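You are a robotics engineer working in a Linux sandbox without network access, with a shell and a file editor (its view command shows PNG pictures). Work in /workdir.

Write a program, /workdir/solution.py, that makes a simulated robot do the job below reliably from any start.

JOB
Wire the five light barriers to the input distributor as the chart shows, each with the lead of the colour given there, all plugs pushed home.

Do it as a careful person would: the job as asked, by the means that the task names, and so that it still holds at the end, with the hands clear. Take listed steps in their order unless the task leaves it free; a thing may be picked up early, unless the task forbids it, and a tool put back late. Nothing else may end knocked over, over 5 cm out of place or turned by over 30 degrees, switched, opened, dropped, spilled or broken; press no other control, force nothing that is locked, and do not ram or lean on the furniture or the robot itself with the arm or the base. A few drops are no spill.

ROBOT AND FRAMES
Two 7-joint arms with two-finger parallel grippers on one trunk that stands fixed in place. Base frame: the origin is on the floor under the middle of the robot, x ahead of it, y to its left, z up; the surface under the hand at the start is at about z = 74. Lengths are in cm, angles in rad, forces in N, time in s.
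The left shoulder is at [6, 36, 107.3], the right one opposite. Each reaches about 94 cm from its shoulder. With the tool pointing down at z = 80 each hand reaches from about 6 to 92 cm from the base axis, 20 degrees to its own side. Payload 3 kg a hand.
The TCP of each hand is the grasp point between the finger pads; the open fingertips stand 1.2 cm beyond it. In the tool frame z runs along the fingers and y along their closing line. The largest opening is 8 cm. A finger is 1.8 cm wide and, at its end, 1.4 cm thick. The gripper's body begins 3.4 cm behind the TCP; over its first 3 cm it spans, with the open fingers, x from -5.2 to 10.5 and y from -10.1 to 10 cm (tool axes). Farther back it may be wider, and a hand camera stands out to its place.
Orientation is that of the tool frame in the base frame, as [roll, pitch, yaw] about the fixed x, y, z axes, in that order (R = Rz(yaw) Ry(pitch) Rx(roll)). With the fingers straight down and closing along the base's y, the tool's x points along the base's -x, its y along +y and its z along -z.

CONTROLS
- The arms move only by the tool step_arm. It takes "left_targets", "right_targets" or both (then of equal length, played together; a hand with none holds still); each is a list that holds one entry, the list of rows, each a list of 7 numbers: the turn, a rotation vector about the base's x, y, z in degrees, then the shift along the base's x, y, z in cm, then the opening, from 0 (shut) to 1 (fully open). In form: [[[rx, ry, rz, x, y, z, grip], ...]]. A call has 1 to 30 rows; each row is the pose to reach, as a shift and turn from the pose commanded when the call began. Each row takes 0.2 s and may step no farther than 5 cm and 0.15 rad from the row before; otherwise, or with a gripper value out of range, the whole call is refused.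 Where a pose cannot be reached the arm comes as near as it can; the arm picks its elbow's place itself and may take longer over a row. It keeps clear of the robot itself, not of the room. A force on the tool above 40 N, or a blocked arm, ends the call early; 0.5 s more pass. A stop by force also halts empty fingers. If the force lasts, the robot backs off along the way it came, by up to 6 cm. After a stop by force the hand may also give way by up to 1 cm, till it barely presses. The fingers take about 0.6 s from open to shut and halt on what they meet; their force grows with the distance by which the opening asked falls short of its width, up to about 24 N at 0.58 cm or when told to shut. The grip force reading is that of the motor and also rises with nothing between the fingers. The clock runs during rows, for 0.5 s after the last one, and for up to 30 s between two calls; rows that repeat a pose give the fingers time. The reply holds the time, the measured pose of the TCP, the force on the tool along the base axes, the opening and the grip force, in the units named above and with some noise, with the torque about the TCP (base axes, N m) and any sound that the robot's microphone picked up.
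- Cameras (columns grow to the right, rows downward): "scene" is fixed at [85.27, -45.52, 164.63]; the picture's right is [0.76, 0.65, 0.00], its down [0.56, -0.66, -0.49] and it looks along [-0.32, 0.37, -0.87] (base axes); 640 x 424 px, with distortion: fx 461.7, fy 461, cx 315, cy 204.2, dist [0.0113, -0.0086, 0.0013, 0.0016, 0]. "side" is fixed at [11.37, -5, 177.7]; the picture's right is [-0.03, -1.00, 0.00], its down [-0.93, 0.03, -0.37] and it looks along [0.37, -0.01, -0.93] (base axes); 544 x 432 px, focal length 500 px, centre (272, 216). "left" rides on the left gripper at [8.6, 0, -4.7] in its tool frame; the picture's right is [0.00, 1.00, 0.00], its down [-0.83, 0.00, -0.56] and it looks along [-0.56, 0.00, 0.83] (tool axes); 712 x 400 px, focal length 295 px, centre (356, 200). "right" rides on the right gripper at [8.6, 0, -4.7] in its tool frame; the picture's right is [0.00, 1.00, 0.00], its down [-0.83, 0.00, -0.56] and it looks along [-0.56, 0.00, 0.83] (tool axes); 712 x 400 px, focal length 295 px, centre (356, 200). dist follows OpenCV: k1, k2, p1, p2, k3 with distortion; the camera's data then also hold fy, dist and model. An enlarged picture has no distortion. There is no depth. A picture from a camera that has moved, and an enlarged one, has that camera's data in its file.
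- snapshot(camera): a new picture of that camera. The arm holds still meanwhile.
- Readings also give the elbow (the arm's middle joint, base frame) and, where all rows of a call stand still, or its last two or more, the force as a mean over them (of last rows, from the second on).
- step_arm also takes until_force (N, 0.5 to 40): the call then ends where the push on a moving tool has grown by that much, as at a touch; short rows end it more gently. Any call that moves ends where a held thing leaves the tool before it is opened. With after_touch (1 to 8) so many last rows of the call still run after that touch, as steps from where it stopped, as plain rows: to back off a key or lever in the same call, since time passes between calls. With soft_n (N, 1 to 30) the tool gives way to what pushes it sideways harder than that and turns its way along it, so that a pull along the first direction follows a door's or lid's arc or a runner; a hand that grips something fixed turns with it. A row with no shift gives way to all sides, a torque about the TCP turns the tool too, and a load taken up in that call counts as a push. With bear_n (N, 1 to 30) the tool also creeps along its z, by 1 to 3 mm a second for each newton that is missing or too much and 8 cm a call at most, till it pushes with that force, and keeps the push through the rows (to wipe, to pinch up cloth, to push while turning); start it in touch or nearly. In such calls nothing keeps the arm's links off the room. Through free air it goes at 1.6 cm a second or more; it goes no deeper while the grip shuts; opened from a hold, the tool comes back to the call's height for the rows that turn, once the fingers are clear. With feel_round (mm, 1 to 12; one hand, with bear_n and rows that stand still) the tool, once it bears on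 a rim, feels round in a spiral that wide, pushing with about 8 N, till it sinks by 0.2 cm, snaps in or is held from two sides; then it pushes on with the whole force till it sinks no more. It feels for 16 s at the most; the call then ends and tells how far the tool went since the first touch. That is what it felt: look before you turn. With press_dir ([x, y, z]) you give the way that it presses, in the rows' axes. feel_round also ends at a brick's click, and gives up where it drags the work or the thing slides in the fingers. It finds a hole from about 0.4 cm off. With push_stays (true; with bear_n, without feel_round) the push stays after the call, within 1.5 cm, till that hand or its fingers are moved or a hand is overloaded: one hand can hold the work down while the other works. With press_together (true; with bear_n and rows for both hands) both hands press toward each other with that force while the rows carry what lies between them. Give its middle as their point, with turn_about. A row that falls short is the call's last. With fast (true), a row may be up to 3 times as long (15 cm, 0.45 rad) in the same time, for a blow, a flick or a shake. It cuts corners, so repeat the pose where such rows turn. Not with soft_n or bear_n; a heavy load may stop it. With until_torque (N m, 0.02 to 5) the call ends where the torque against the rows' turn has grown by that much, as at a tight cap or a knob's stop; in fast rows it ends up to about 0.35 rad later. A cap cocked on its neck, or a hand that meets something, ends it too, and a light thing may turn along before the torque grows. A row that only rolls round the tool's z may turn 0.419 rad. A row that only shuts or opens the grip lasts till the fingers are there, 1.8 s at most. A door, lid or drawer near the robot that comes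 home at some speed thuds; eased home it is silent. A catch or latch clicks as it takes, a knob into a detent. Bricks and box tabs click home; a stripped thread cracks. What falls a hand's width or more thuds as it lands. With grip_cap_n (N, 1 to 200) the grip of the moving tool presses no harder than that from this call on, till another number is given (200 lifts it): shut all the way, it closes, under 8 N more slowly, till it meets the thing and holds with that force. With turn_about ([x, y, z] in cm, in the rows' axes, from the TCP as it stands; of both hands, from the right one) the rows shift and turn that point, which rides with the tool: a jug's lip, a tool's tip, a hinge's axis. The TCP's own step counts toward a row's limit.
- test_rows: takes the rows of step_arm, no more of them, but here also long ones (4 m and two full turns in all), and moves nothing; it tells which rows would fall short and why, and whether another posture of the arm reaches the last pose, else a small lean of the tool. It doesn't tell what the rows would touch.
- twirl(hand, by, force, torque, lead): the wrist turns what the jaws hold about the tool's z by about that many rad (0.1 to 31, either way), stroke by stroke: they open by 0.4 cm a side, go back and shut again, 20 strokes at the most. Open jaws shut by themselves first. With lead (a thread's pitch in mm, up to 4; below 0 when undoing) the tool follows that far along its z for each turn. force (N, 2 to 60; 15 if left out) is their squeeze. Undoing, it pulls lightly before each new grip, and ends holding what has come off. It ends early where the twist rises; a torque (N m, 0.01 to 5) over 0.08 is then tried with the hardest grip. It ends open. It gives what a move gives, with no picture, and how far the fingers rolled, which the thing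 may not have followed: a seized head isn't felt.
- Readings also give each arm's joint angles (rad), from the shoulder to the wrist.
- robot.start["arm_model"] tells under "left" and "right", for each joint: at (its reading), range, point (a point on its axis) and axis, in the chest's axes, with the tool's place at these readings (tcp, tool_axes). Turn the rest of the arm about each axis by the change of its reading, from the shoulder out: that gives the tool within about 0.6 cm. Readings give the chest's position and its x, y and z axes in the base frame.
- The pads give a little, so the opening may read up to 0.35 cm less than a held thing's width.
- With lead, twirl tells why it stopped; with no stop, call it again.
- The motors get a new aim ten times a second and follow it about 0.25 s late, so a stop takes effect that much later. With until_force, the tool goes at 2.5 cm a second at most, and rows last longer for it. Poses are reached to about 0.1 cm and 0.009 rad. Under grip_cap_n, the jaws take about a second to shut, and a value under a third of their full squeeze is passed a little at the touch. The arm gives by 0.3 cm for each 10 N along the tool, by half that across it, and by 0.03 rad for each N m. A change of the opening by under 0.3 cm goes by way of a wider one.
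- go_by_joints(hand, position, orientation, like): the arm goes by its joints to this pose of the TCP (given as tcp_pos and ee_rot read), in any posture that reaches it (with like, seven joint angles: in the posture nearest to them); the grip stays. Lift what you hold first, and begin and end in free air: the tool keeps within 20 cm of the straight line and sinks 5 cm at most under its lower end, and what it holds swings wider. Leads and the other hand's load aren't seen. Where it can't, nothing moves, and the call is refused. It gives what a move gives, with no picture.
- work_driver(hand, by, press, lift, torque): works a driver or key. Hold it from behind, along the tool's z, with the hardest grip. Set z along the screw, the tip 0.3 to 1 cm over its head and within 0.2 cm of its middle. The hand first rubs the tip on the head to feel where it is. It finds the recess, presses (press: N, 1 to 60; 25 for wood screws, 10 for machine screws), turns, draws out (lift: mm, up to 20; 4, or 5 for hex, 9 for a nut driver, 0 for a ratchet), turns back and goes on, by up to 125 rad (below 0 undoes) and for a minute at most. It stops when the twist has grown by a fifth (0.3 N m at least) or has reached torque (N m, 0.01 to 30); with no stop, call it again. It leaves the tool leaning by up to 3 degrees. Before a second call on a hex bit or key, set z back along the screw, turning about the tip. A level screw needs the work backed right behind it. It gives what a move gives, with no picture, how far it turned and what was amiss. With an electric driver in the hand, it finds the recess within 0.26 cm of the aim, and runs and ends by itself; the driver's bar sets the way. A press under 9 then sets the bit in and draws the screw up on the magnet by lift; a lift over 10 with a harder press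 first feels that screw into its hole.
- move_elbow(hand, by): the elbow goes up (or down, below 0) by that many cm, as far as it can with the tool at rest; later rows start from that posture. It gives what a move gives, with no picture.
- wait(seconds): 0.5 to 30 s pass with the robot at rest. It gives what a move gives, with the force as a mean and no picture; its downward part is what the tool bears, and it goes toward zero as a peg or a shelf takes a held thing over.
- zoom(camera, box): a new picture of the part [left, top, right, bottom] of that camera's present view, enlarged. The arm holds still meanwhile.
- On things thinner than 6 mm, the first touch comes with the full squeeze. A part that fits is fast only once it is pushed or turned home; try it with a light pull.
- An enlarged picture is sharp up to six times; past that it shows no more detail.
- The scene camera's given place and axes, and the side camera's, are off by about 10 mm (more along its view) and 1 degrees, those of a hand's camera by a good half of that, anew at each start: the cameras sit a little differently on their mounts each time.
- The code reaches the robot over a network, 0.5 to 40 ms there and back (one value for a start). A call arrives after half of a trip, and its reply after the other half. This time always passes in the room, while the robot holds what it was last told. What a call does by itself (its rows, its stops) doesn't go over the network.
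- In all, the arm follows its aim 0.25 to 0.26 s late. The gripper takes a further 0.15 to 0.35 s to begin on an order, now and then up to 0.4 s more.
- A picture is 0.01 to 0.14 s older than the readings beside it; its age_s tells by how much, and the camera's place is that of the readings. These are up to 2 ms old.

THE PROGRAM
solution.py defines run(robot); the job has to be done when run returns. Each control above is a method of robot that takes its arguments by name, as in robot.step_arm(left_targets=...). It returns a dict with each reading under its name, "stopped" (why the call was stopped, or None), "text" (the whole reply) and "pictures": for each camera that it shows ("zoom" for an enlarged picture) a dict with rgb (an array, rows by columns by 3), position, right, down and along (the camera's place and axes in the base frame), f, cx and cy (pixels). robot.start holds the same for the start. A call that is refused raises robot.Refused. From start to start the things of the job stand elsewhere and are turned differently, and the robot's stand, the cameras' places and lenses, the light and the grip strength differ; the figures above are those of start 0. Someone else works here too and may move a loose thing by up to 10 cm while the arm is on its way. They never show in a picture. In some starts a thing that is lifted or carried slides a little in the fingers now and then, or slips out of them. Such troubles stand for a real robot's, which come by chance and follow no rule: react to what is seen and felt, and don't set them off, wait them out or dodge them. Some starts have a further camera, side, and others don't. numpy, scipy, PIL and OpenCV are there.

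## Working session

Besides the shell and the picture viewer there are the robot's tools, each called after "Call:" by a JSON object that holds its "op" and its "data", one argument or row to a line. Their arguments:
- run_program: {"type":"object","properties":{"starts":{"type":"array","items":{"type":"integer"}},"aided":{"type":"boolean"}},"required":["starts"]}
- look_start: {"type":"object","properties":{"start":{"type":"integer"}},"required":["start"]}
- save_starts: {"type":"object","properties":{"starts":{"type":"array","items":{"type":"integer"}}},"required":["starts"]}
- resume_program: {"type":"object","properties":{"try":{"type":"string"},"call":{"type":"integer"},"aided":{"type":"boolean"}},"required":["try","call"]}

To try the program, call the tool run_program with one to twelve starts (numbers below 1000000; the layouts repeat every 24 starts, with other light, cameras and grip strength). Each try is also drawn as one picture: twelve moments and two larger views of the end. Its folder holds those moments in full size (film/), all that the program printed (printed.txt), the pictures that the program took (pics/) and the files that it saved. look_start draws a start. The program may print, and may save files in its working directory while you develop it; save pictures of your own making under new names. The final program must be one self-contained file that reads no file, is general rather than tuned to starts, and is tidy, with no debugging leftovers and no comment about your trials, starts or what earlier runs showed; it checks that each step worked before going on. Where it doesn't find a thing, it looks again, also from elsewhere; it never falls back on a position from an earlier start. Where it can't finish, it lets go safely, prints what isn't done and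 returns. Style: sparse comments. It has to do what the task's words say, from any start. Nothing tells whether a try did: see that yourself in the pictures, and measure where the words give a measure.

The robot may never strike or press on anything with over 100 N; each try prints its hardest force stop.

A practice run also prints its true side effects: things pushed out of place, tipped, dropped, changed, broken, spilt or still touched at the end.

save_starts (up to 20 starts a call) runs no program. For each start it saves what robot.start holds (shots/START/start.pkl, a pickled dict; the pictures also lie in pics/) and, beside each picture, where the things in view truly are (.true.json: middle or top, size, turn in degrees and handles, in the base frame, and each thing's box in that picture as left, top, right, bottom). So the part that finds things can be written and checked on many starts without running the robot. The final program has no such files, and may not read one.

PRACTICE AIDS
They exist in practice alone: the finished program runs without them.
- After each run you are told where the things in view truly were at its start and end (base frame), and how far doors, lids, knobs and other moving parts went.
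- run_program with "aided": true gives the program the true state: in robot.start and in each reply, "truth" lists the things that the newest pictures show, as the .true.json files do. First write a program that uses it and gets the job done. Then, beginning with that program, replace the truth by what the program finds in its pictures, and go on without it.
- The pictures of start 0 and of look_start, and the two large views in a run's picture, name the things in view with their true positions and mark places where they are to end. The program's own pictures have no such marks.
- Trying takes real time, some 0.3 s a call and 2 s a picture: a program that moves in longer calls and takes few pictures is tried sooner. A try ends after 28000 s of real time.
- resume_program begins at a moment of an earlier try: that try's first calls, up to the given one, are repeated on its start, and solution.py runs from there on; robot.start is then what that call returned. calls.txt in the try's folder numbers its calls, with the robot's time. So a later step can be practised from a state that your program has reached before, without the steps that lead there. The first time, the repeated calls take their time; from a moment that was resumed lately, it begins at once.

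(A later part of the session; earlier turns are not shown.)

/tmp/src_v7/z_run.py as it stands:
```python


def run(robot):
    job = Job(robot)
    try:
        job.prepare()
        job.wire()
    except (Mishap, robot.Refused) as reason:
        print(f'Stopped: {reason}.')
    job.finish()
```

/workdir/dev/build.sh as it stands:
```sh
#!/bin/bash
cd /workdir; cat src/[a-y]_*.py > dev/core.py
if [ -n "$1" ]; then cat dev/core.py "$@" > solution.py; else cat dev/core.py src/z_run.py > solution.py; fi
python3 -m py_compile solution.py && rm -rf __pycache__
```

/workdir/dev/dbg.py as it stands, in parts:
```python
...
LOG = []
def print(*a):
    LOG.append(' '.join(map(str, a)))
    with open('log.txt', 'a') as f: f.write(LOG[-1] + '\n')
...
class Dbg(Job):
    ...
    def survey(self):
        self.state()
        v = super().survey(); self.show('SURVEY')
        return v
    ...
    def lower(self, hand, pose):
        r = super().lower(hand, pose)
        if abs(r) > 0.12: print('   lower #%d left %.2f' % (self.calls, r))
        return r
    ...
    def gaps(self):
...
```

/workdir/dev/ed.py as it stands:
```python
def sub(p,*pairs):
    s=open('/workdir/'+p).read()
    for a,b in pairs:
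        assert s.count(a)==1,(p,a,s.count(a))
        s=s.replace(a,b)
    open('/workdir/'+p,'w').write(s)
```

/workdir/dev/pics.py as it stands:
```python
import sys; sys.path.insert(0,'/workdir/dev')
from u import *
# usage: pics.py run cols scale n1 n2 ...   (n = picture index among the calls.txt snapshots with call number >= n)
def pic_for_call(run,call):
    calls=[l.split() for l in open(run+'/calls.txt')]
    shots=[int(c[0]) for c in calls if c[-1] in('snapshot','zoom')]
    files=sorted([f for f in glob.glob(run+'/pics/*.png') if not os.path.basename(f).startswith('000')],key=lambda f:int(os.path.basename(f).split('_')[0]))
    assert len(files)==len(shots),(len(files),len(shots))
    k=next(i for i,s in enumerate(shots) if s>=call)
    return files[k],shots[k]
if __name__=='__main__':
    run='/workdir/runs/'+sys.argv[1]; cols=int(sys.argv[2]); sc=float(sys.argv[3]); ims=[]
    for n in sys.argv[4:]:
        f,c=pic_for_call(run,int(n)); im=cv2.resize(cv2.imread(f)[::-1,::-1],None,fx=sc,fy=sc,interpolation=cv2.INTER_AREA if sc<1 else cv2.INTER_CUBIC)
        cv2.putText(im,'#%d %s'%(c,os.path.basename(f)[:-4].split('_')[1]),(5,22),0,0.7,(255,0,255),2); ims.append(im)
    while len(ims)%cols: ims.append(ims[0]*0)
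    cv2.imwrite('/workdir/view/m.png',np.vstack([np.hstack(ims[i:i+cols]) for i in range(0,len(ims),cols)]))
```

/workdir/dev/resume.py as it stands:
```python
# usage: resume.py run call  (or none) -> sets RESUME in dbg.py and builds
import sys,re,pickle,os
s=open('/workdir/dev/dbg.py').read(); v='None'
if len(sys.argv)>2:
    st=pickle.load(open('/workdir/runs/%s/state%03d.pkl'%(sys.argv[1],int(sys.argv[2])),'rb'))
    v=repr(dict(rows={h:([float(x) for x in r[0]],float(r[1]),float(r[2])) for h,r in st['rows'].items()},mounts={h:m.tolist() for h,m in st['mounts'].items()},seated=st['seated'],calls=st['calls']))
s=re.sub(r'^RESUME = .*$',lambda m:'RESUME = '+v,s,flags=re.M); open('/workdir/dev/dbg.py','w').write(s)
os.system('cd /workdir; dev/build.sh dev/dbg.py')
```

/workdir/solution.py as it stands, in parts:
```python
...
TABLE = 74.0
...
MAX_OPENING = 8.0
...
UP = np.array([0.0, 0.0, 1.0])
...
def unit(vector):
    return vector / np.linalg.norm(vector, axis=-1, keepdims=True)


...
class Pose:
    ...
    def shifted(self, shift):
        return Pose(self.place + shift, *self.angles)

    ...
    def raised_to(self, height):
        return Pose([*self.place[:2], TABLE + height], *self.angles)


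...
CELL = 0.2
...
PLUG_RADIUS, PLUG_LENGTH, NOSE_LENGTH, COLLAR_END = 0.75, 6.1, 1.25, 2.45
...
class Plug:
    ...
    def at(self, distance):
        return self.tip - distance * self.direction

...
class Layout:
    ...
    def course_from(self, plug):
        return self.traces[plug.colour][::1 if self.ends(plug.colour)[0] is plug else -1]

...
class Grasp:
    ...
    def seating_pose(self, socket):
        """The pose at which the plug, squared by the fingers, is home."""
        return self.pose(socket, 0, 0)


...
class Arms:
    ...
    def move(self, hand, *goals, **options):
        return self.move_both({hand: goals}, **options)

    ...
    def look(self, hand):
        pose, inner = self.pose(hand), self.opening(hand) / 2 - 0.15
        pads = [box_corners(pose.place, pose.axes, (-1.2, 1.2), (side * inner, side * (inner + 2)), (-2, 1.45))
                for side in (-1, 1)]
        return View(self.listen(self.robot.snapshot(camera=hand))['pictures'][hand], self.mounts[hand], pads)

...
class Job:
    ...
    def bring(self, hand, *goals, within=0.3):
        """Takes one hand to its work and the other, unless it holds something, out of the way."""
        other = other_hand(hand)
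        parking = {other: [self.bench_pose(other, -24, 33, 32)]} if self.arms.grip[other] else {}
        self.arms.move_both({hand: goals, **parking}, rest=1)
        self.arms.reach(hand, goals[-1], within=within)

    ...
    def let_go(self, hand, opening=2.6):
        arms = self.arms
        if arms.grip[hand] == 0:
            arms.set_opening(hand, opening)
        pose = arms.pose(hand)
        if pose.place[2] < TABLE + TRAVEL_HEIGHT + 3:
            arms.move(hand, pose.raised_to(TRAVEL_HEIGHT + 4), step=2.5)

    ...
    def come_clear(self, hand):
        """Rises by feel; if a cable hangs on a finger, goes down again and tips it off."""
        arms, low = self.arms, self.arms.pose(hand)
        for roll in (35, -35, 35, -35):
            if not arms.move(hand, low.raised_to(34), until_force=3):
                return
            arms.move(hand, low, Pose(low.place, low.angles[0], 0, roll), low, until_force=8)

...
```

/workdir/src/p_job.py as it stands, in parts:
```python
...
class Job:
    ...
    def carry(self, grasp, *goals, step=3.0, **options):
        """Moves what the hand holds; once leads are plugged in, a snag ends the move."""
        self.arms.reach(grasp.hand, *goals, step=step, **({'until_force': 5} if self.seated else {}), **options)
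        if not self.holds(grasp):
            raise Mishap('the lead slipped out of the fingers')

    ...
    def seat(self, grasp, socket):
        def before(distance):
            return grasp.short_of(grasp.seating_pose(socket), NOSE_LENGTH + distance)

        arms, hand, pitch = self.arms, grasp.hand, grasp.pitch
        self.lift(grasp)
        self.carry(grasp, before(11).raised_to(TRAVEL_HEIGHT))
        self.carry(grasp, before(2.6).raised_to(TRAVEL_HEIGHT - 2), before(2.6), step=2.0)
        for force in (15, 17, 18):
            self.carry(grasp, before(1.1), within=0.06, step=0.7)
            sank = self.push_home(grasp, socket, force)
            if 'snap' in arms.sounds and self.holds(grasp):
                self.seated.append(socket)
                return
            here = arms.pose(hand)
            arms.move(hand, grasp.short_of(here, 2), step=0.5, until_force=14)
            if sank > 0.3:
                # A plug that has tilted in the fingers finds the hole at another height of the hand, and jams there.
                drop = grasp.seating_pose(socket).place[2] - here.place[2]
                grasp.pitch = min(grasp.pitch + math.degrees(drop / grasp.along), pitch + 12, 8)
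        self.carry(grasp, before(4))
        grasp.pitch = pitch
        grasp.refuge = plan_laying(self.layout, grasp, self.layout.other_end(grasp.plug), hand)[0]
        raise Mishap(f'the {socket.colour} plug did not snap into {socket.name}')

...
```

View /workdir/view/m.png

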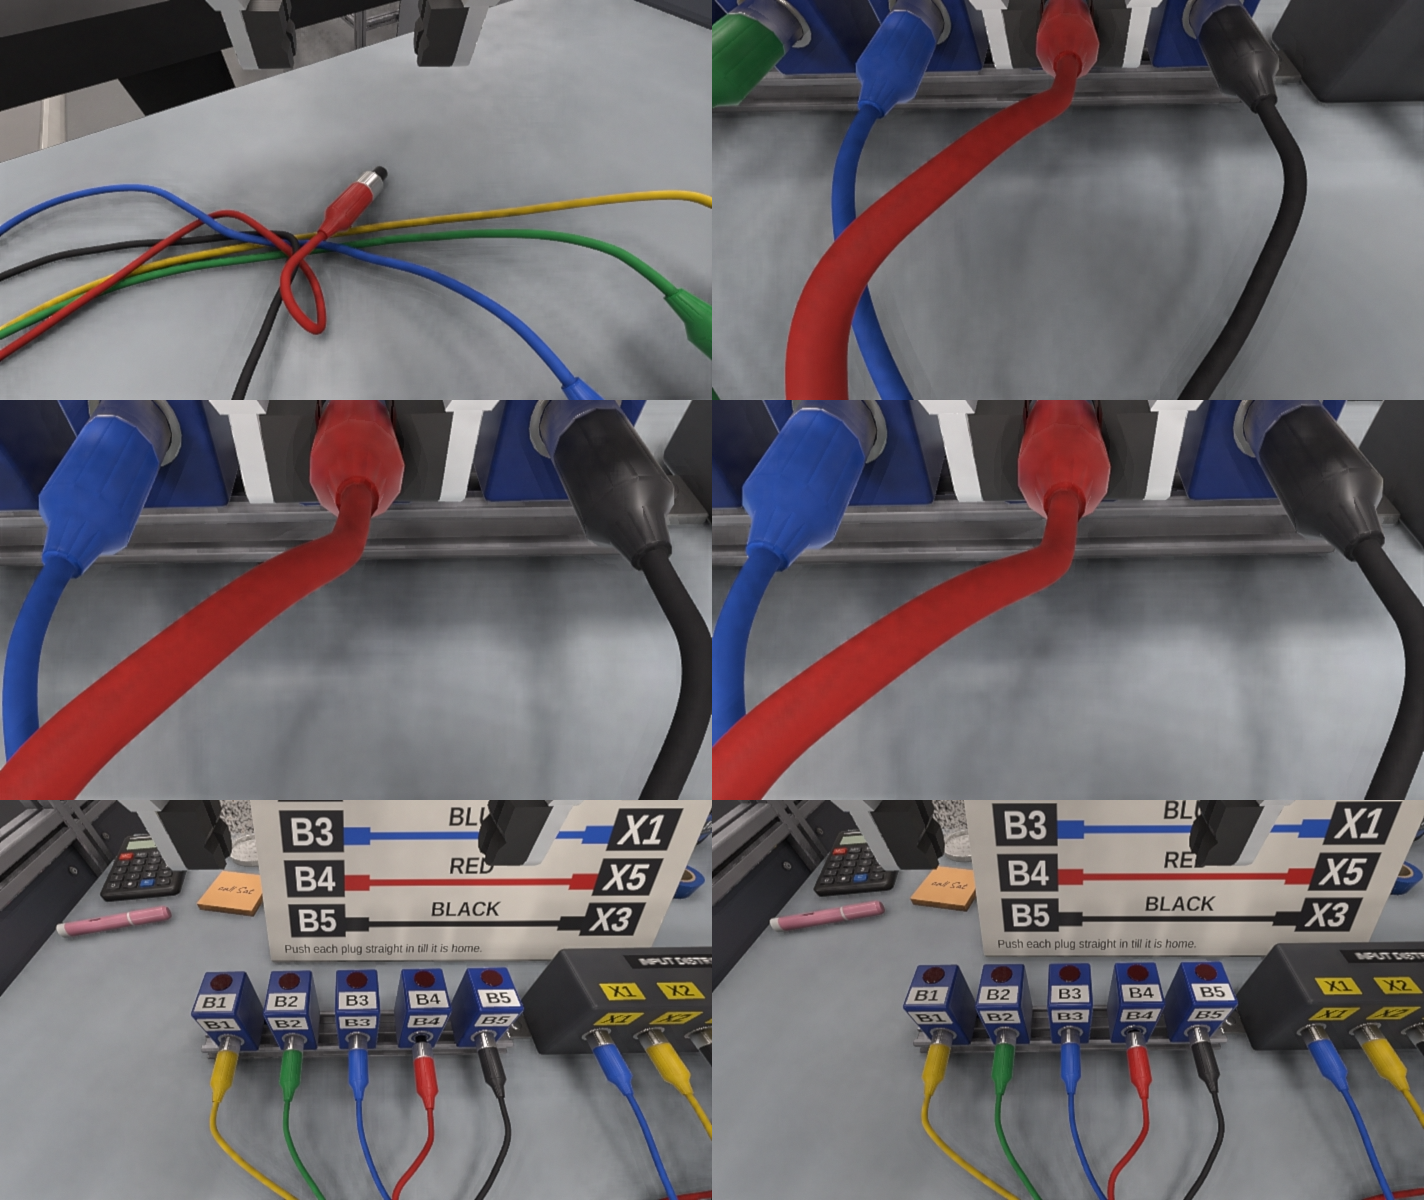

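```bash
cd /workdir/dev && python3 - <<'E'
from ed import sub
sub('src/p_job.py',
("        arms, hand, pitch = self.arms, grasp.hand, grasp.pitch\n","        arms, hand, pitch, depth = self.arms, grasp.hand, grasp.pitch, grasp.depth\n"),
("""                # A plug that has tilted in the fingers finds the hole at another height of the hand, and jams there.
                drop = grasp.seating_pose(socket).place[2] - here.place[2]
                grasp.pitch = min(grasp.pitch + math.degrees(drop / grasp.along), pitch + 12, 8)
        self.carry(grasp, before(4))
        grasp.pitch = pitch
""","""                # A tilted plug jams. If its tip was where it should be, its rear must be held too high.
                tip_rise = grasp.seating_pose(socket).place[2] - here.place[2]
                rear_rise = 0.45 * (abs(tip_rise) < 0.25)
                grasp.depth -= rear_rise
                grasp.pitch = min(grasp.pitch + math.degrees((tip_rise - rear_rise) / grasp.along), pitch + 12, 8)
        self.carry(grasp, before(4))
        grasp.pitch, grasp.depth = pitch, depth
"""))
E
cat > tilt.py <<'E'

_Dbg2 = Dbg
class Dbg(_Dbg2):
    count = 0
    def seat(self, grasp, socket):
        self.count += 1
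        rise = {2: 0.5, 4: 0.8}.get(self.count)
        if rise and grasp.pitch <= 0:
            print('FORCED TILT', rise); grasp.depth += rise; grasp.pitch += math.degrees(rise / grasp.along)
        super().seat(grasp, socket)
E
cd .. && python3 dev/resume.py && dev/build.sh dev/dbg.py dev/unplug.py dev/tilt.py; grep -n "^RESUME" solution.py
```

```text
1762:RESUME = None
```

Call:
{"op": "run_program", "data": {
  "starts": [52,53,54,55,56,57]
}}

```text
start 52: the program ran to its end; ended at 890 s after 512 calls; force stops 0; side effects: none; picture: runs/025_start52/film.png
truly, at the start (base frame, cm): yellow lead middle [68.6, 7.7, 74.4]; yellow plug middle [64.1, 35.0, 74.7], turned 6.0 degrees; yellow plug middle [73.8, -19.5, 74.7], turned -172.0 degrees; green lead middle [71.6, -3.3, 74.3]; green plug middle [74.2, 24.2, 74.7], turned -9.0 degrees; green plug middle [68.5, -30.9, 74.7], turned 171.0 degrees; blue lead middle [53.5, 6.9, 74.5]; blue plug middle [57.8, 34.2, 74.7], turned 173.0 degrees; blue plug middle [50.2, -20.3, 74.7], turned -6.0 degrees; red lead middle [60.4, -9.4, 74.3]; red plug middle [61.5, 18.2, 74.7], turned -2.0 degrees; red plug middle [59.1, -37.0, 74.7], turned 178.0 degrees; black lead middle [52.0, -12.9, 74.3]; black plug middle [53.3, 14.6, 74.7], turned -8.0 degrees; black plug middle [50.2, -40.5, 74.7], turned 177.0 degrees
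truly, at the end (base frame, cm): yellow lead middle [62.2, 0.5, 76.0]; yellow plug middle [73.6, 19.0, 78.2], turned -88.0 degrees; yellow plug middle [73.6, -14.2, 78.2], turned -90.0 degrees; green lead middle [62.6, -3.9, 75.6]; green plug middle [73.7, 14.0, 78.2], turned 90.0 degrees; green plug middle [73.6, -22.6, 78.2], turned 92.0 degrees; blue lead middle [60.1, -3.3, 75.6]; blue plug middle [73.6, 9.0, 78.2], turned 88.0 degrees; blue plug middle [73.6, -10.0, 78.2], turned 93.0 degrees; red lead middle [62.0, -9.0, 75.7]; red plug middle [73.6, 4.0, 78.2], turned -88.0 degrees; red plug middle [73.6, -26.8, 78.2], turned -89.0 degrees; black lead middle [59.2, -10.9, 76.0]; black plug middle [73.6, -1.0, 78.3], turned -96.0 degrees; black plug middle [73.6, -18.4, 78.2], turned -95.0 degrees
blue>lay red<lay yellow<spread green>spread black<lay yellow>lay | seats 12 pushes 14 rakes 0 leant 0
All ten plugs are home.

start 53: the program ran to its end; ended at 894 s after 512 calls; force stops 0; side effects: none; picture: runs/025_start53/film.png
truly, at the start (base frame, cm): yellow lead middle [64.4, -9.8, 74.3]; yellow plug middle [65.4, 17.8, 74.7], turned -9.0 degrees; yellow plug middle [65.1, -37.4, 74.7], turned 179.0 degrees; green lead middle [67.6, 4.9, 74.3]; green plug middle [69.5, 32.3, 74.7], turned -8.0 degrees; green plug middle [66.2, -22.5, 74.7], turned -175.0 degrees; blue lead middle [49.9, -3.7, 74.3]; blue plug middle [50.6, 23.9, 74.7], turned -2.0 degrees; blue plug middle [48.8, -31.3, 74.7], turned 178.0 degrees; red lead middle [69.4, -1.6, 74.4]; red plug middle [63.2, 25.0, 74.7], turned 5.0 degrees; red plug middle [69.6, -27.6, 74.7], turned 152.0 degrees; black lead middle [58.1, 8.1, 74.3]; black plug middle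 [60.8, 35.6, 74.7], turned -6.0 degrees; black plug middle [55.1, -19.4, 74.7], turned 174.0 degrees
truly, at the end (base frame, cm): yellow lead middle [61.8, 6.0, 75.9]; yellow plug middle [73.6, 24.0, 78.2], turned -91.0 degrees; yellow plug middle [73.6, -9.2, 78.2], turned 93.0 degrees; green lead middle [62.9, -0.4, 75.7]; green plug middle [73.7, 19.0, 78.2], turned -89.0 degrees; green plug middle [73.6, -17.6, 78.2], turned -90.0 degrees; blue lead middle [60.0, 1.9, 75.8]; blue plug middle [73.6, 14.0, 78.2], turned -85.0 degrees; blue plug middle [73.6, -5.0, 78.2], turned -90.0 degrees; red lead middle [62.5, -3.7, 75.6]; red plug middle [73.6, 9.0, 78.2], turned -91.0 degrees; red plug middle [73.6, -21.8, 78.2], turned -90.0 degrees; black lead middle [61.6, -0.1, 75.7]; black plug middle [73.6, 4.0, 78.2], turned -91.0 degrees; black plug middle [73.6, -13.4, 78.2], turned -91.0 degrees
yellow<lay red>lay blue>lay green<spread blue<lay red<lay green>lay | seats 12 pushes 14 rakes 0 leant 0
All ten plugs are home.

start 54: the program ran to its end; ended at 985 s after 581 calls; force stops 0; side effects: none; picture: runs/025_start54/film.png
truly, at the start (base frame, cm): yellow lead middle [56.2, 5.2, 74.3]; yellow plug middle [51.5, 32.4, 74.7], turned 9.0 degrees; yellow plug middle [60.4, -22.1, 74.7], turned -176.0 degrees; green lead middle [56.5, -15.7, 74.4]; green plug middle [58.5, 11.6, 74.7], turned 0.0 degrees; green plug middle [56.1, -43.0, 74.7], turned 177.0 degrees; blue lead middle [41.7, 4.8, 74.4]; blue plug middle [44.8, 32.2, 74.7], turned -7.0 degrees; blue plug middle [38.3, -22.6, 74.7], turned 173.0 degrees; red lead middle [50.6, -3.6, 74.3]; red plug middle [50.3, 24.0, 74.7], turned 0.0 degrees; red plug middle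 [50.6, -31.3, 74.7], turned -180.0 degrees; black lead middle [41.5, -1.4, 74.3]; black plug middle [38.2, 26.0, 74.7], turned 7.0 degrees; black plug middle [44.5, -28.9, 74.7], turned -173.0 degrees; wiring chart middle [84.5, -6.6, 87.3], turned -90.0 degrees
truly, at the end (base frame, cm): yellow lead middle [53.5, 1.0, 75.8]; yellow plug middle [63.7, 19.0, 78.2], turned -90.0 degrees; yellow plug middle [63.6, -14.2, 78.3], turned -88.0 degrees; green lead middle [52.5, -4.6, 75.9]; green plug middle [63.6, 14.0, 78.2], turned 102.0 degrees; green plug middle [63.6, -22.6, 78.2], turned 91.0 degrees; blue lead middle [49.5, -2.6, 75.9]; blue plug middle [63.6, 9.0, 78.2], turned -91.0 degrees; blue plug middle [63.6, -10.0, 78.2], turned -92.0 degrees; red lead middle [52.8, -8.1, 75.8]; red plug middle [63.6, 4.0, 78.2], turned -93.0 degrees; red plug middle [63.6, -26.8, 78.2], turned -90.0 degrees; black lead middle [49.2, -10.6, 76.0]; black plug middle [63.6, -1.0, 78.2], turned -96.0 degrees; black plug middle [63.6, -18.4, 78.2], turned -92.0 degrees
blue>lay green>spread yellow<spread black<lay black<lay yellow>lay | seats 12 pushes 15 rakes 0 leant 0
Trying again: stopped in row 2 (right hand): the force on the tool changed by as much as was asked; the commanded pose now lies on the row's line, as far along as the tool got.
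PRESS_IN X2 0.71
PRESS_IN X2 0.71
All ten plugs are home.

start 55: the program ran to its end; ended at 1328 s after 822 calls; force stops 1, the hardest at 46 N; side effects: none; picture: runs/025_start55/film.png
truly, at the start (base frame, cm): yellow lead middle [57.3, 6.8, 74.3]; yellow plug middle [58.2, 34.4, 74.7], turned -2.0 degrees; yellow plug middle [56.5, -20.8, 74.7], turned -180.0 degrees; green lead middle [64.2, -4.3, 74.4]; green plug middle [70.5, 22.6, 74.7], turned -20.0 degrees; green plug middle [57.5, -31.1, 74.7], turned 162.0 degrees; blue lead middle [56.0, 5.9, 74.4]; blue plug middle [50.3, 32.9, 74.7], turned -169.0 degrees; blue plug middle [64.1, -20.3, 74.7], turned 24.0 degrees; red lead middle [69.5, -12.0, 74.3]; red plug middle [73.4, 15.3, 74.7], turned 165.0 degrees; red plug middle [68.0, -39.7, 74.7], turned -3.0 degrees; black lead middle [54.6, -7.1, 74.3]; black plug middle [56.3, 20.5, 74.7], turned -12.0 degrees; black plug middle [54.9, -34.7, 74.7], turned -179.0 degrees; wiring chart middle [95.5, -0.8, 87.3], turned -88.0 degrees
truly, at the end (base frame, cm): yellow lead middle [63.4, 5.1, 76.1]; yellow plug middle [73.6, 24.0, 78.2], turned -89.0 degrees; yellow plug middle [73.6, -9.2, 78.3], turned 98.0 degrees; green lead middle [62.3, 1.3, 76.8]; green plug middle [73.7, 19.0, 78.2], turned -90.0 degrees; green plug middle [73.6, -17.6, 78.2], turned -90.0 degrees; blue lead middle [59.6, 2.9, 75.8]; blue plug middle [73.6, 14.0, 78.2], turned -89.0 degrees; blue plug middle [73.6, -5.0, 78.2], turned 97.0 degrees; red lead middle [61.5, -8.9, 76.1]; red plug middle [73.6, 8.9, 78.2], turned 92.0 degrees; red plug middle [73.6, -21.8, 78.2], turned 97.0 degrees; black lead middle [59.7, -2.1, 76.1];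 black plug middle [73.6, 4.0, 78.2], turned -90.0 degrees; black plug middle [73.6, -13.4, 78.2], turned -90.0 degrees
black<lay blue>lay green>spread red>spread green<lay blue<lay yellow>lay yellow>lay yellow>lay yellow>lay yellow<pull yellow>lay yellow<pull yellow>lay yellow>lay | seats 13 pushes 13 rakes 0 leant 0
Trying again: stopped in row 2 (left hand): the force on the tool changed by as much as was asked; the commanded pose now lies on the row's line, as far along as the tool got.
PRESS_IN B1 0.6699999999999999
Trying again: stopped in row 2 (right hand): the force on the tool changed by as much as was asked; the commanded pose now lies on the row's line, as far along as the tool got.
PRESS_IN X5 0.5900000000000012
PRESS_IN X5 0.45000000000000107
Trying again: stopped in row 7 (right hand): the force on the tool changed by as much as was asked; the commanded pose now lies on the row's line, as far along as the tool got.
Trying again: stopped in row 8 (right hand): the force on the tool changed by as much as was asked; the commanded pose now lies on the row's line, as far along as the tool got.
PRESS_IN X5 0.43000000000000105
Trying again: the fingers landed on something.
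PRESS_IN B4 0.23000000000000087
PRESS_IN X5 0.45000000000000107
Trying again: stopped in row 7 (right hand): the force on the tool changed by as much as was asked; the commanded pose now lies on the row's line, as far along as the tool got.
Trying again: the fingers landed on something.
All ten plugs are home.

start 56: the program ran to its end; ended at 920 s after 554 calls; force stops 0; side effects: none; picture: runs/025_start56/film.png
truly, at the start (base frame, cm): yellow lead middle [58.9, 6.8, 74.3]; yellow plug middle [57.4, 34.4, 74.7], turned 3.0 degrees; yellow plug middle [60.0, -20.8, 74.7], turned -177.0 degrees; green lead middle [71.6, -4.1, 74.3]; green plug middle [74.2, 23.4, 74.7], turned -6.0 degrees; green plug middle [71.3, -31.7, 74.7], turned -175.0 degrees; blue lead middle [54.9, 9.1, 74.3]; blue plug middle [53.6, 36.7, 74.7], turned 2.0 degrees; blue plug middle [55.8, -18.5, 74.7], turned -178.0 degrees; red lead middle [70.3, 8.4, 74.4]; red plug middle [68.7, 36.0, 74.7], turned -176.0 degrees; red plug middle [72.8, -19.0, 74.7], turned 3.0 degrees; black lead middle [64.8, -1.1, 74.3]; black plug middle [63.6, 26.5, 74.7], turned 2.0 degrees; black plug middle [65.8, -28.8, 74.7], turned -178.0 degrees
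truly, at the end (base frame, cm): yellow lead middle [61.7, 5.9, 76.2]; yellow plug middle [73.6, 24.0, 78.2], turned -90.0 degrees; yellow plug middle [73.6, -9.2, 78.2], turned -91.0 degrees; green lead middle [62.6, 0.1, 75.8]; green plug middle [73.6, 19.0, 78.2], turned -91.0 degrees; green plug middle [73.6, -17.6, 78.2], turned 88.0 degrees; blue lead middle [59.4, 2.5, 75.9]; blue plug middle [73.6, 14.0, 78.2], turned -88.0 degrees; blue plug middle [73.6, -5.0, 78.2], turned -90.0 degrees; red lead middle [61.8, -4.2, 75.8]; red plug middle [73.6, 9.0, 78.2], turned -26.0 degrees; red plug middle [73.6, -21.8, 78.2], turned -88.0 degrees; black lead middle [61.9, -1.0, 76.0]; black plug middle [73.6, 4.0, 78.2], turned 105.0 degrees; black plug middle [73.6, -13.4, 78.2], turned -90.0 degrees
black>lay yellow>lay red<spread green>spread yellow<lay blue>lay | seats 12 pushes 13 rakes 0 leant 0
All ten plugs are home.

start 57: the program ran to its end; ended at 935 s after 556 calls; force stops 0; side effects: none; picture: runs/025_start57/film.png
truly, at the start (base frame, cm): yellow lead middle [54.5, -19.0, 74.3]; yellow plug middle [53.8, 8.6, 74.7], turned 175.0 degrees; yellow plug middle [54.9, -46.7, 74.7], turned -4.0 degrees; green lead middle [65.0, -20.9, 74.3]; green plug middle [64.0, 6.7, 74.7], turned 2.0 degrees; green plug middle [65.7, -48.6, 74.7], turned -178.0 degrees; blue lead middle [48.1, -10.4, 74.3]; blue plug middle [43.9, 16.9, 74.7], turned 12.0 degrees; blue plug middle [48.7, -38.0, 74.7], turned 173.0 degrees; red lead middle [54.9, -22.4, 74.4]; red plug middle [60.0, 4.6, 74.7], turned -12.0 degrees; red plug middle [47.9, -49.1, 74.7], turned 167.0 degrees; black lead middle [52.0, -10.7, 74.5]; black plug middle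 [56.8, 16.2, 74.7], turned -9.0 degrees; black plug middle [46.9, -37.6, 74.7], turned 176.0 degrees
truly, at the end (base frame, cm): yellow lead middle [56.9, -4.5, 76.1]; yellow plug middle [68.6, 14.0, 78.2], turned -90.0 degrees; yellow plug middle [68.6, -19.2, 78.2], turned -89.0 degrees; green lead middle [57.7, -8.4, 76.4]; green plug middle [68.7, 9.0, 78.2], turned 89.0 degrees; green plug middle [68.6, -27.6, 78.2], turned -91.0 degrees; blue lead middle [56.5, -3.7, 76.3]; blue plug middle [68.6, 4.0, 78.2], turned -92.0 degrees; blue plug middle [68.6, -15.0, 78.2], turned -89.0 degrees; red lead middle [56.6, -14.6, 75.8]; red plug middle [68.6, -1.0, 78.2], turned -89.0 degrees; red plug middle [68.6, -31.8, 78.2], turned -91.0 degrees; black lead middle [54.6, -11.9, 75.8]; black plug middle [68.6, -6.0, 78.2], turned -86.0 degrees; black plug middle [68.6, -23.4, 78.2], turned -91.0 degrees
red<lay green>spread yellow<lay black<spread blue<lay blue<lay green>lay | seats 12 pushes 14 rakes 0 leant 0
All ten plugs are home.
```

```bash
cd /workdir; for s in 52 53 54 55 56 57; do echo "== $s"; grep -A7 "FORCED TILT" runs/025_start$s/log.txt | grep "FORCED\|push" | cut -c1-120; done; echo; grep -v "^   close\|^GAPS" runs/025_start55/log.txt | cut -c1-210 | sed -n '/FORCED UNPLUG X/,$p'
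```

```text
== 52
FORCED TILT 0.5
   push #204 False sank 0.64 off [-0.62 -0.11  0.02] w 1.34 pitch 7.7
   push #209 True sank 1.19 off [-0.03  0.02  0.02] w 1.34 pitch 0.5
   push #232 True sank 1.25 off [-0.14 -0.11  0.08] w 1.36 pitch 0.0
FORCED TILT 0.8
   push #259 False sank 0.51 off [-0.8  -0.08 -0.03] w 1.38 pitch 12.4
   push #266 True sank 1.26 off [ 0.07  0.11 -0.22] w 1.37 pitch 6.0
   push #289 True sank 1.34 off [ 0.   -0.15  0.1 ] w 1.38 pitch 0.0
== 53
FORCED TILT 0.5
   push #209 True sank 1.18 off [ 0.05  0.09 -0.13] w 1.36 pitch 7.7
   push #233 True sank 1.30 off [0.19 0.11 0.2 ] w 1.35 pitch 0.0
FORCED TILT 0.8
   push #258 False sank 0.58 off [-0.61 -0.08 -0.19] w 1.32 pitch 12.4
   push #265 True sank 1.18 off [ 0.11 -0.02 -0.46] w 1.34 pitch 8.0
   push #288 True sank 1.18 off [ 0.01 -0.04 -0.02] w 1.35 pitch 0.0
== 54
FORCED TILT 0.5
   push #210 False sank 0.65 off [-0.65  0.05 -0.06] w 1.33 pitch 7.7
   push #215 True sank 1.29 off [-0.04 -0.08 -0.16] w 1.33 pitch 1.6
   push #240 True sank 1.21 off [ 0.14 -0.04  0.13] w 1.36 pitch 0.0
FORCED TILT 0.8
   push #265 False sank 0.54 off [-0.7   0.02  0.08] w 1.36 pitch 12.4
   push #272 True sank 1.12 off [-0.06 -0.07 -0.12] w 1.36 pitch 4.1
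   push #296 True sank 1.16 off [ 0.05 -0.02  0.1 ] w 1.33 pitch 0.0
== 55
FORCED TILT 0.5
   push #208 False sank 0.95 off [-0.27 -0.16 -0.27] w 1.37 pitch 7.7
FORCED TILT 0.8
   push #276 False sank 0.76 off [-0.37  0.16 -0.43] w 1.35 pitch 12.4
== 56
FORCED TILT 0.5
   push #238 True sank 1.22 off [ 0.15  0.15 -0.23] w 1.4 pitch 7.7
   push #267 True sank 1.30 off [0.24 0.03 0.2 ] w 1.37 pitch 0.0
FORCED TILT 0.8
   push #294 False sank 0.66 off [-0.75 -0.03  0.03] w 1.35 pitch 13.7
   push #300 True sank 1.10 off [-0.03 -0.   -0.05] w 1.35 pitch 5.5
   push #325 True sank 1.11 off [-0.01 -0.01  0.04] w 1.35 pitch 0.0
== 57
FORCED TILT 0.5
   push #231 False sank 0.70 off [-0.9  -0.27  0.07] w 1.35 pitch 7.7
   push #237 True sank 1.29 off [-0.32 -0.1   0.  ] w 1.35 pitch -0.4
   push #263 True sank 1.18 off [-0.04  0.03  0.06] w 1.33 pitch 0.0
FORCED TILT 0.8
   push #289 False sank 0.61 off [-0.99 -0.07  0.1 ] w 1.34 pitch 12.4
   push #296 True sank 1.24 off [-0.26 -0.12 -0.07] w 1.34 pitch 3.8
   push #319 True sank 1.13 off [ 0.01 -0.02  0.05] w 1.36 pitch 0.0

FORCED UNPLUG X2
STEP 0.0 yellow/right/lay  (-2.3 -9.5 4.1) s3.7 k0 p0 r0 d0.60 c0.0 to (-16.0 -12.8 1.5) -92
   #512 r [] [69.41, -9.2, 78.69] [-0.5, 0.0, -0.4] 1.38  ['heard: pop']
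SURVEY #525 t=865 gre(-19,19,68|0.79) yel(-15,-15,-96|0.70) 
STEP 11.6 yellow/right/lay  (-15.1 -15.1 0.8) s4.3 k0 p0 r0 d0.68 c11.2 to (-19.7 -18.2 1.5) -92
   #542 r ['until_force'] [57.16, -16.39, 76.07] [2.8, -0.4, 0.6] 1.37 in row 7 (right hand): the force on the tool changed by as much as  []
Trying again: stopped in row 7 (right hand): the force on the tool changed by as much as was asked; the commanded pose now lies on the row's line, as far along as the tool got.
SURVEY #550 t=898 gre(-22,8,54|0.81) yel(-16,-18,-130|0.79) 
STEP 8.1 green/left/seat B2 (-22.1 8.0 0.8) s3.0 k0 p0 r0 d0.96 c1.9
   push #574 True sank 1.14 off [ 0.05 -0.1   0.07] w 1.35 pitch 0.0
SURVEY #579 t=946 yel(-16,-18,-130|0.82) 
STEP 11.5 yellow/right/lay  (-15.7 -18.3 0.8) s4.3 k180 p0 r0 d0.68 c10.9 to (-22.1 -11.9 1.5) 50
   #592 r ['until_force'] [55.45, -13.73, 76.06] [1.5, -0.8, -0.7] 1.37 in row 8 (right hand): the force on the tool changed by as much as  []
Trying again: stopped in row 8 (right hand): the force on the tool changed by as much as was asked; the commanded pose now lies on the row's line, as far along as the tool got.
PRESS_IN X5 0.43000000000000105
SURVEY #613 t=992 yel(-20,-15,-154|0.78) 
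STEP 9.4 yellow/right/lay  (-19.8 -15.4 0.8) s1.1 k180 p0 r0 d0.68 c3.3 to (-17.1 -15.4 1.5) 87
   #630 l [] [51.38, 32.31, 106.22] [0.2, -0.9, -0.6] 8.02 in row 3 (right hand): the force on the tool passed its limit at 46 []
SURVEY #632 t=1023 yel(-15,-15,-130|0.84) 
STEP 19.6 yellow/left/pull  (-14.1 4.7 0.2) s0.0 k0 p0 r0 d1.03 c4.4 tow (-22.1 4.3 7.0)>(-27.0 20.0 7.0) rest (-21.3 1.4 0.8)
   #643 l ['until_force'] [60.62, 1.54, 75.64] [0.1, -0.1, 0.5] 1.77 in row 9 (left hand): the force on the tool changed by as much as w []
   lower #644 left 0.47
Trying again: the fingers landed on something.
PRESS_IN B4 0.23000000000000087
PRESS_IN X5 0.45000000000000107
SURVEY #671 t=1089 yel(-16,-17,-136|0.73) 
STEP 11.3 yellow/right/lay  (-15.7 -16.6 0.8) s3.5 k180 p0 r0 d0.68 c10.6 to (-22.6 -10.8 1.5) 43
   #688 r ['until_force'] [55.38, -12.97, 76.06] [2.5, -0.3, -0.6] 1.37 in row 7 (right hand): the force on the tool changed by as much as  []
Trying again: stopped in row 7 (right hand): the force on the tool changed by as much as was asked; the commanded pose now lies on the row's line, as far along as the tool got.
SURVEY #696 t=1123 yel(-20,-14,-164|0.81) 
STEP 20.8 yellow/left/pull  (-15.2 5.7 0.2) s0.0 k0 p0 r0 d1.03 c5.7 tow (-24.9 10.8 7.0)>(-25.5 14.0 7.0) rest (-21.5 -7.4 0.8)
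   #706 l ['until_force'] [59.78, 2.43, 75.62] [0.5, -0.3, 1.3] 1.74 in row 8 (left hand): the force on the tool changed by as much as w []
   lower #707 left 0.37
Trying again: the fingers landed on something.
SURVEY #715 t=1154 yel(-20,-14,-163|0.80) 
STEP 9.6 yellow/right/lay  (-20.2 -14.1 0.8) s1.1 k180 p0 r0 d0.96 c3.7 to (-17.1 -15.4 1.8) 87
   #735 l [] [54.92, 22.3, 107.94] [-0.6, 0.4, 0.5] 7.96  ['heard: pop']
SURVEY #737 t=1188 yel(-17,-16,-129|0.80) 
STEP 7.7 yellow/right/lay  (-16.6 -16.3 0.8) s3.5 k180 p0 r0 d0.68 c0.7 to (-20.0 -13.0 1.5) 82
SURVEY #773 t=1235 red(-24,-24,-74|0.81) yel(-20,-13,-132|0.79) 
STEP 14.2 red/right/seat X5 (-24.3 -24.1 0.8) s3.7 k0 p0 r0 d0.68 c0.0
   push #792 True sank 1.16 off [0.13 0.05 0.06] w 1.36 pitch 0.0
SURVEY #797 t=1282 yel(-18,-13,-116|0.82) 
STEP 9.2 yellow/right/seat X2 (-18.0 -13.3 0.8) s3.7 k32 p0 r0 d0.96 c2.7
   push #816 True sank 1.18 off [-0.3   0.05 -0.02] w 1.35 pitch 0.0
All ten plugs are home.
```

```bash
cd /workdir && grep -v "^   close\|^SURVEY" runs/025_start55/log.txt | cut -c1-200 | sed -n '/FORCED TILT 0.8/,/FORCED UNPLUG B/p' | head -30; awk '$1>=613 && $1<=633' runs/025_start55/calls.txt | tr '\n' ';'; python3 dev/pics.py 025_start55 2 1.0 614 617 631 632 736 737
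```

```text
FORCED TILT 0.8
   #273 r ['bear_n', 'feel_round', 'press_dir'] [72.24, -21.73, 79.1] [-7.0, 1.9, -0.4] 1.35  ['the right : [0.48, 0.14, -0.49]']
   push #276 False sank 0.76 off [-0.37  0.16 -0.43] w 1.35 pitch 12.4
   #277 r ['until_force'] [72.14, -21.75, 79.11] [-4.4, 0.7, 0.0] 1.35 in row 4 (right hand): the force on the tool changed by as much as  []
   #278 r ['until_force'] [72.09, -21.76, 79.09] [-2.9, -0.6, 0.8] 1.35 in row 2 (right hand): the force on the tool changed by as much as  []
Trying again: stopped in row 2 (right hand): the force on the tool changed by as much as was asked; the commanded pose now lies on the row's line, as far along as the tool got.
   #281 r ['until_force'] [72.07, -21.76, 79.1] [-0.4, -0.7, -1.1] 1.35 in row 1 (right hand): the force on the tool changed by as much as  []
   #282 r ['until_force'] [72.07, -21.76, 79.1] [0.5, -0.5, -0.5] 1.35 in row 2 (right hand): the force on the tool changed by as much as  []
GAPS #287 B1 0.01 B4 0.01 X2 0.07 X5 0.59 | least q 0.64
PRESS_IN X5 0.5900000000000012
GAPS #298 B1 0.01 B4 0.05 X2 0.05 X5 0.45 | least q 0.66
PRESS_IN X5 0.45000000000000107
GAPS #310 B1 0.01 B4 0.05 X2 0.07 X5 0.01 | least q 0.66
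STEP 13.7 green/right/seat X4 (-15.1 -26.9 0.8) s3.7 k0 p0 r0 d0.68 c0.0
   push #331 True sank 1.28 off [0.1  0.07 0.17] w 1.37 pitch 0.0
STEP 11.5 green/left/seat B2 (-13.2 24.7 0.8) s3.7 k0 p0 r-4 d0.68 c0.2
   push #357 True sank 1.15 off [ 0.01 -0.08  0.05] w 1.39 pitch 0.0
FORCED UNPLUG B2
613 992.1 s snapshot;614 995.0 s step_arm;615 995.7 s step_arm;616 995.7 s snapshot;617 998.5 s step_arm;618 999.2 s step_arm;619 999.2 s snapshot;620 1000.3 s step_arm;621 1003.0 s step_arm;622 1004.1 s step_arm;623 1008.0 s step_arm;624 1011.5 s step_arm;625 1015.1 s step_arm;626 1015.8 s step_arm;627 1018.5 s step_arm;628 1019.6 s step_arm;629 1021.1 s step_arm;630 1022.7 s step_arm;631 1022.8 s snapshot;632 1022.8 s snapshot;633 1026.7 s step_arm;
```

View /workdir/view/m.png

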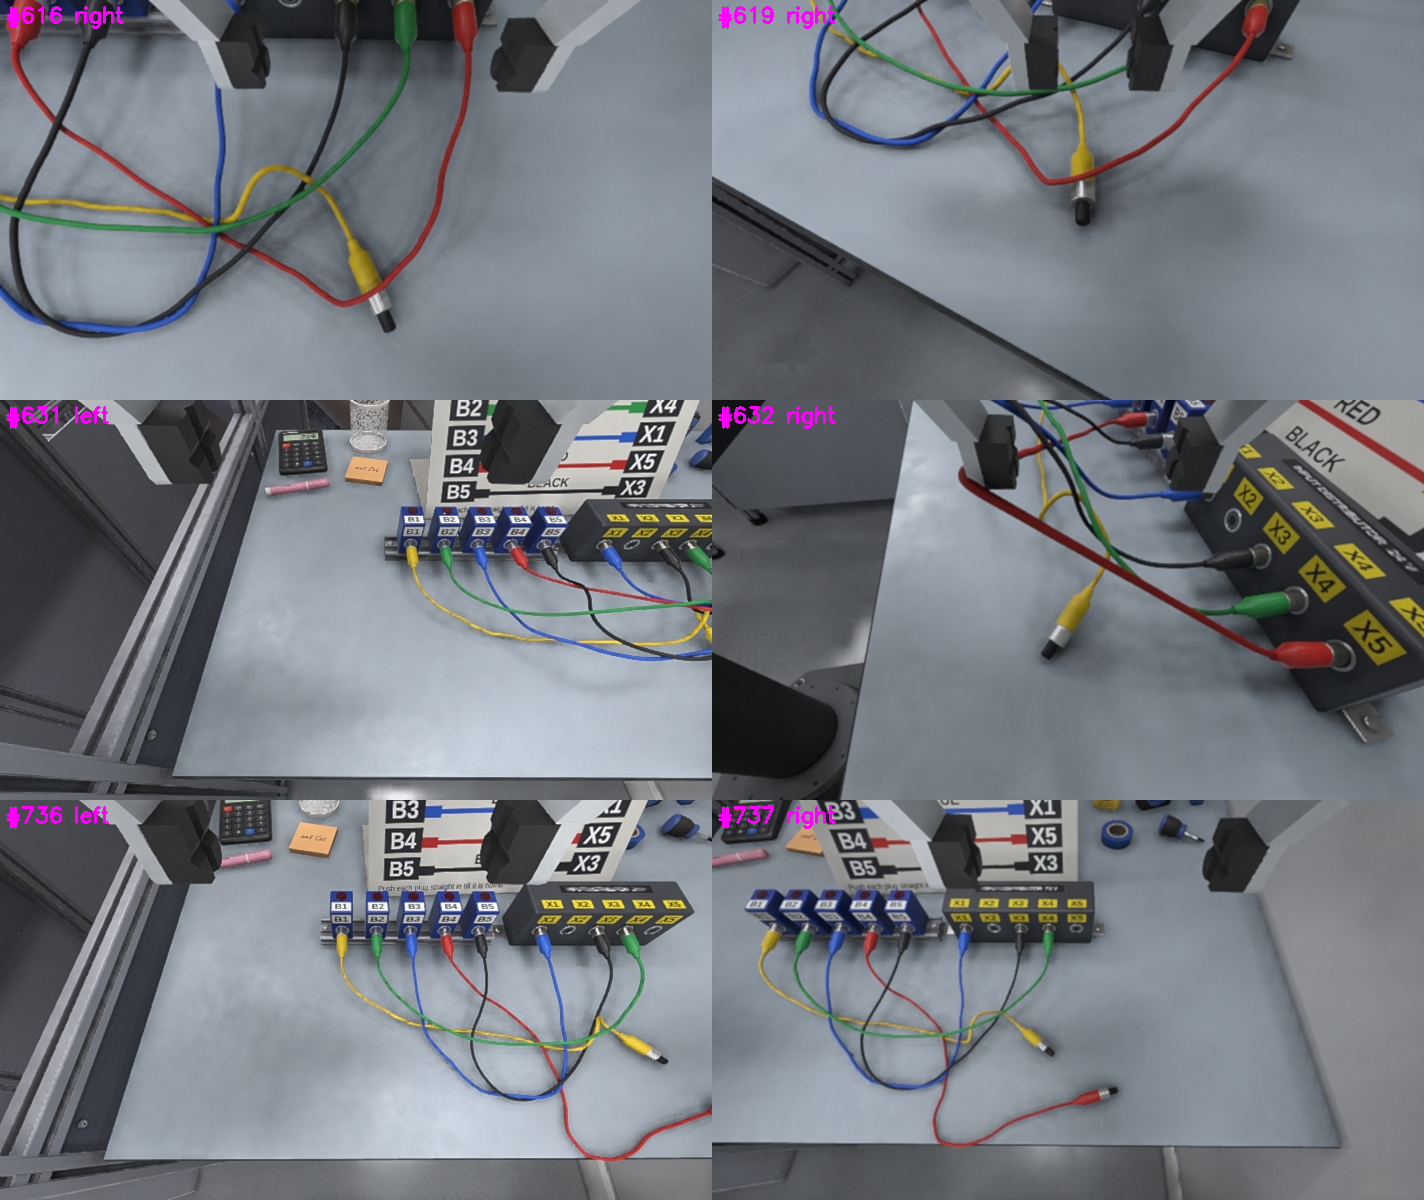

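```bash
cd /workdir && ls runs/025_start56/*.pkl | tail -3; cat > dev/hook.py <<'E'

class Hook(Dbg):
    def wire(self):
        arms = self.arms
        for hand, colour, kind, yaw in TESTS:
            self.survey()
            socket = self.sockets[colour][hand]
            course = self.layout.course_from(socket)
            arms.grip[hand] = 2.6 / MAX_OPENING
            if kind == 'wrap':
                k = int(22 / CELL * 0.85)
                tangent = unit(course[k + 8] - course[k - 8]); out = np.cross(UP, tangent)
                out *= np.sign(out @ (course[k] - self.bench.origin))
                pose = Pose(course[k] - 3.6 * out + 1.5 * UP, yaw)
                self.bring(hand, pose.raised_to(13)); self.lower(hand, pose)
                arms.move(hand, arms.pose(hand).shifted(10 * out), step=0.5, until_force=2)
            else:
                k = int(4.5 / CELL)
                tangent = unit(course[k + 8] - course[k - 8]); out = np.cross(UP, tangent) * yaw
                pose = Pose(socket.at(PLUG_LENGTH + 4.5).round(2) * [1, 1, 0] + (TABLE + 1.4) * UP, 0)
                self.bring(hand, pose.raised_to(13)); self.lower(hand, pose)
                arms.move(hand, arms.pose(hand).shifted(4 * out), step=0.5, until_force=2)
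            self.let_go(hand)
            arms.look(hand); a = self.calls
            self.come_clear(hand)
            arms.look(hand)
            print('HOOK', hand, colour, kind, yaw, 'pics', a, self.calls, 'z %.1f' % (arms.pose(hand).place[2] - TABLE))
        self.gaps()
        builtins.print('\n'.join(l[:150] for l in LOG if not l.startswith('SURVEY')))
Dbg = Hook
TESTS = [('right', 'red', 'wrap', 60), ('left', 'yellow', 'wrap', -40), ('right', 'red', 'ledge', 1), ('left', 'yellow', 'ledge', -1)]
E
n=$(ls runs/025_start56/state*.pkl | tail -1 | grep -o "[0-9]*.pkl" | tr -d '.pkl'); echo $n; python3 dev/resume.py 025_start56 $n; dev/build.sh dev/dbg.py dev/hook.py; grep -n "^RESUME" solution.py | grep -o "'seated.*"
```

```text
runs/025_start56/state527.pkl
runs/025_start56/state550.pkl
runs/025_start56/track.pkl
550
'seated': ['B2', 'B3', 'B4', 'B5', 'X2', 'X4', 'X5', 'X3', 'X1', 'B1'], 'calls': 550}
```

Call:
{"op": "resume_program", "data": {
  "try": "025_start56",
  "call": 550
}}

```text
start 56: the program ran to its end; ended at 1013 s after 64 calls; force stops 0; side effects: none; picture: runs/026_start56/film.png
truly, at the start (base frame, cm): yellow lead middle [58.9, 6.8, 74.3]; yellow plug middle [57.4, 34.4, 74.7], turned 3.0 degrees; yellow plug middle [60.0, -20.8, 74.7], turned -177.0 degrees; green lead middle [71.6, -4.1, 74.3]; green plug middle [74.2, 23.4, 74.7], turned -6.0 degrees; green plug middle [71.3, -31.7, 74.7], turned -175.0 degrees; blue lead middle [54.9, 9.1, 74.3]; blue plug middle [53.6, 36.7, 74.7], turned 2.0 degrees; blue plug middle [55.8, -18.5, 74.7], turned -178.0 degrees; red lead middle [70.3, 8.4, 74.4]; red plug middle [68.7, 36.0, 74.7], turned -176.0 degrees; red plug middle [72.8, -19.0, 74.7], turned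 3.0 degrees; black lead middle [64.8, -1.1, 74.3]; black plug middle [63.6, 26.5, 74.7], turned 2.0 degrees; black plug middle [65.8, -28.8, 74.7], turned -178.0 degrees
truly, at the end (base frame, cm): yellow lead middle [62.1, 7.3, 75.6]; yellow plug middle [73.6, 24.0, 78.1], turned -87.0 degrees; yellow plug middle [73.6, -9.2, 78.2], turned -91.0 degrees; green lead middle [62.5, 0.2, 75.8]; green plug middle [73.6, 19.0, 78.2], turned -89.0 degrees; green plug middle [73.6, -17.6, 78.2], turned 88.0 degrees; blue lead middle [59.5, 2.4, 75.8]; blue plug middle [73.6, 14.0, 78.2], turned -88.0 degrees; blue plug middle [73.6, -5.0, 78.1], turned -99.0 degrees; red lead middle [62.0, -5.7, 75.4]; red plug middle [73.6, 9.0, 78.2], turned -12.0 degrees; red plug middle [73.6, -21.8, 78.1], turned -101.0 degrees; black lead middle [61.9, -1.1, 75.9]; black plug middle [73.6, 4.0, 78.2], turned 104.0 degrees; black plug middle [73.6, -13.4, 78.2], turned -90.0 degrees
   #559 r ['until_force'] [62.05, -3.93, 75.64] [-0.9, -0.2, 1.7] 2.59 in row 11 (right hand): the force on the tool changed by as much as []
   lower #560 left 0.17
HOOK right red wrap 60 pics 563 565 z 34.2
   #574 l ['until_force'] [61.65, 5.22, 75.62] [0.1, 1.0, 1.5] 2.57 in row 3 (left hand): the force on the tool changed by as much as w []
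   lower #575 left 0.12
HOOK left yellow wrap -40 pics 578 580 z 34.0
   #590 r ['until_force'] [65.51, -21.9, 75.8] [1.2, -1.5, 3.1] 2.64 in row 10 (right hand): the force on the tool changed by as much as []
   lower #591 left 0.44
HOOK right red ledge 1 pics 594 596 z 34.2
   #604 l ['until_force'] [65.67, 24.16, 75.68] [0.7, 0.5, 3.8] 2.64 in row 10 (left hand): the force on the tool changed by as much as  []
   lower #605 left 0.37
HOOK left yellow ledge -1 pics 608 610 z 34.0
GAPS #613 B1 0.11 B2 0.07 B3 0.01 B4 0.01 B5 0.05 X2 0.03 X4 0.03 X1 0.11 X5 0.17 X3 0.05 | least q 0.56
 | seats 0 pushes 0 rakes 0 leant 0
All ten plugs are home.
```

```bash
cd /workdir; python3 - <<'E'
import cv2,numpy as np,glob
fs=sorted(glob.glob('runs/026_start56/pics/*.png')); print([f.split('/')[-1] for f in fs])
fs=[f for f in fs if not f.split('/')[-1].startswith('000')]
pick=[fs[i] for i in (2,6,10,14) if i<len(fs)]
if len(pick)==4:
    ims=[cv2.imread(f)[::-1,::-1] for f in pick]
    cv2.imwrite('view/m.png',np.vstack([np.hstack(ims[i:i+2]) for i in (0,2)]))
E
```

```text
['609_left.png', '610_right.png', '620_right.png', '622_right.png', '624_left.png', '625_right.png', '635_left.png', '638_left.png', '640_left.png', '641_right.png', '652_right.png', '654_right.png', '656_left.png', '657_right.png', '666_left.png', '668_left.png', '670_left.png', '671_right.png']
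```

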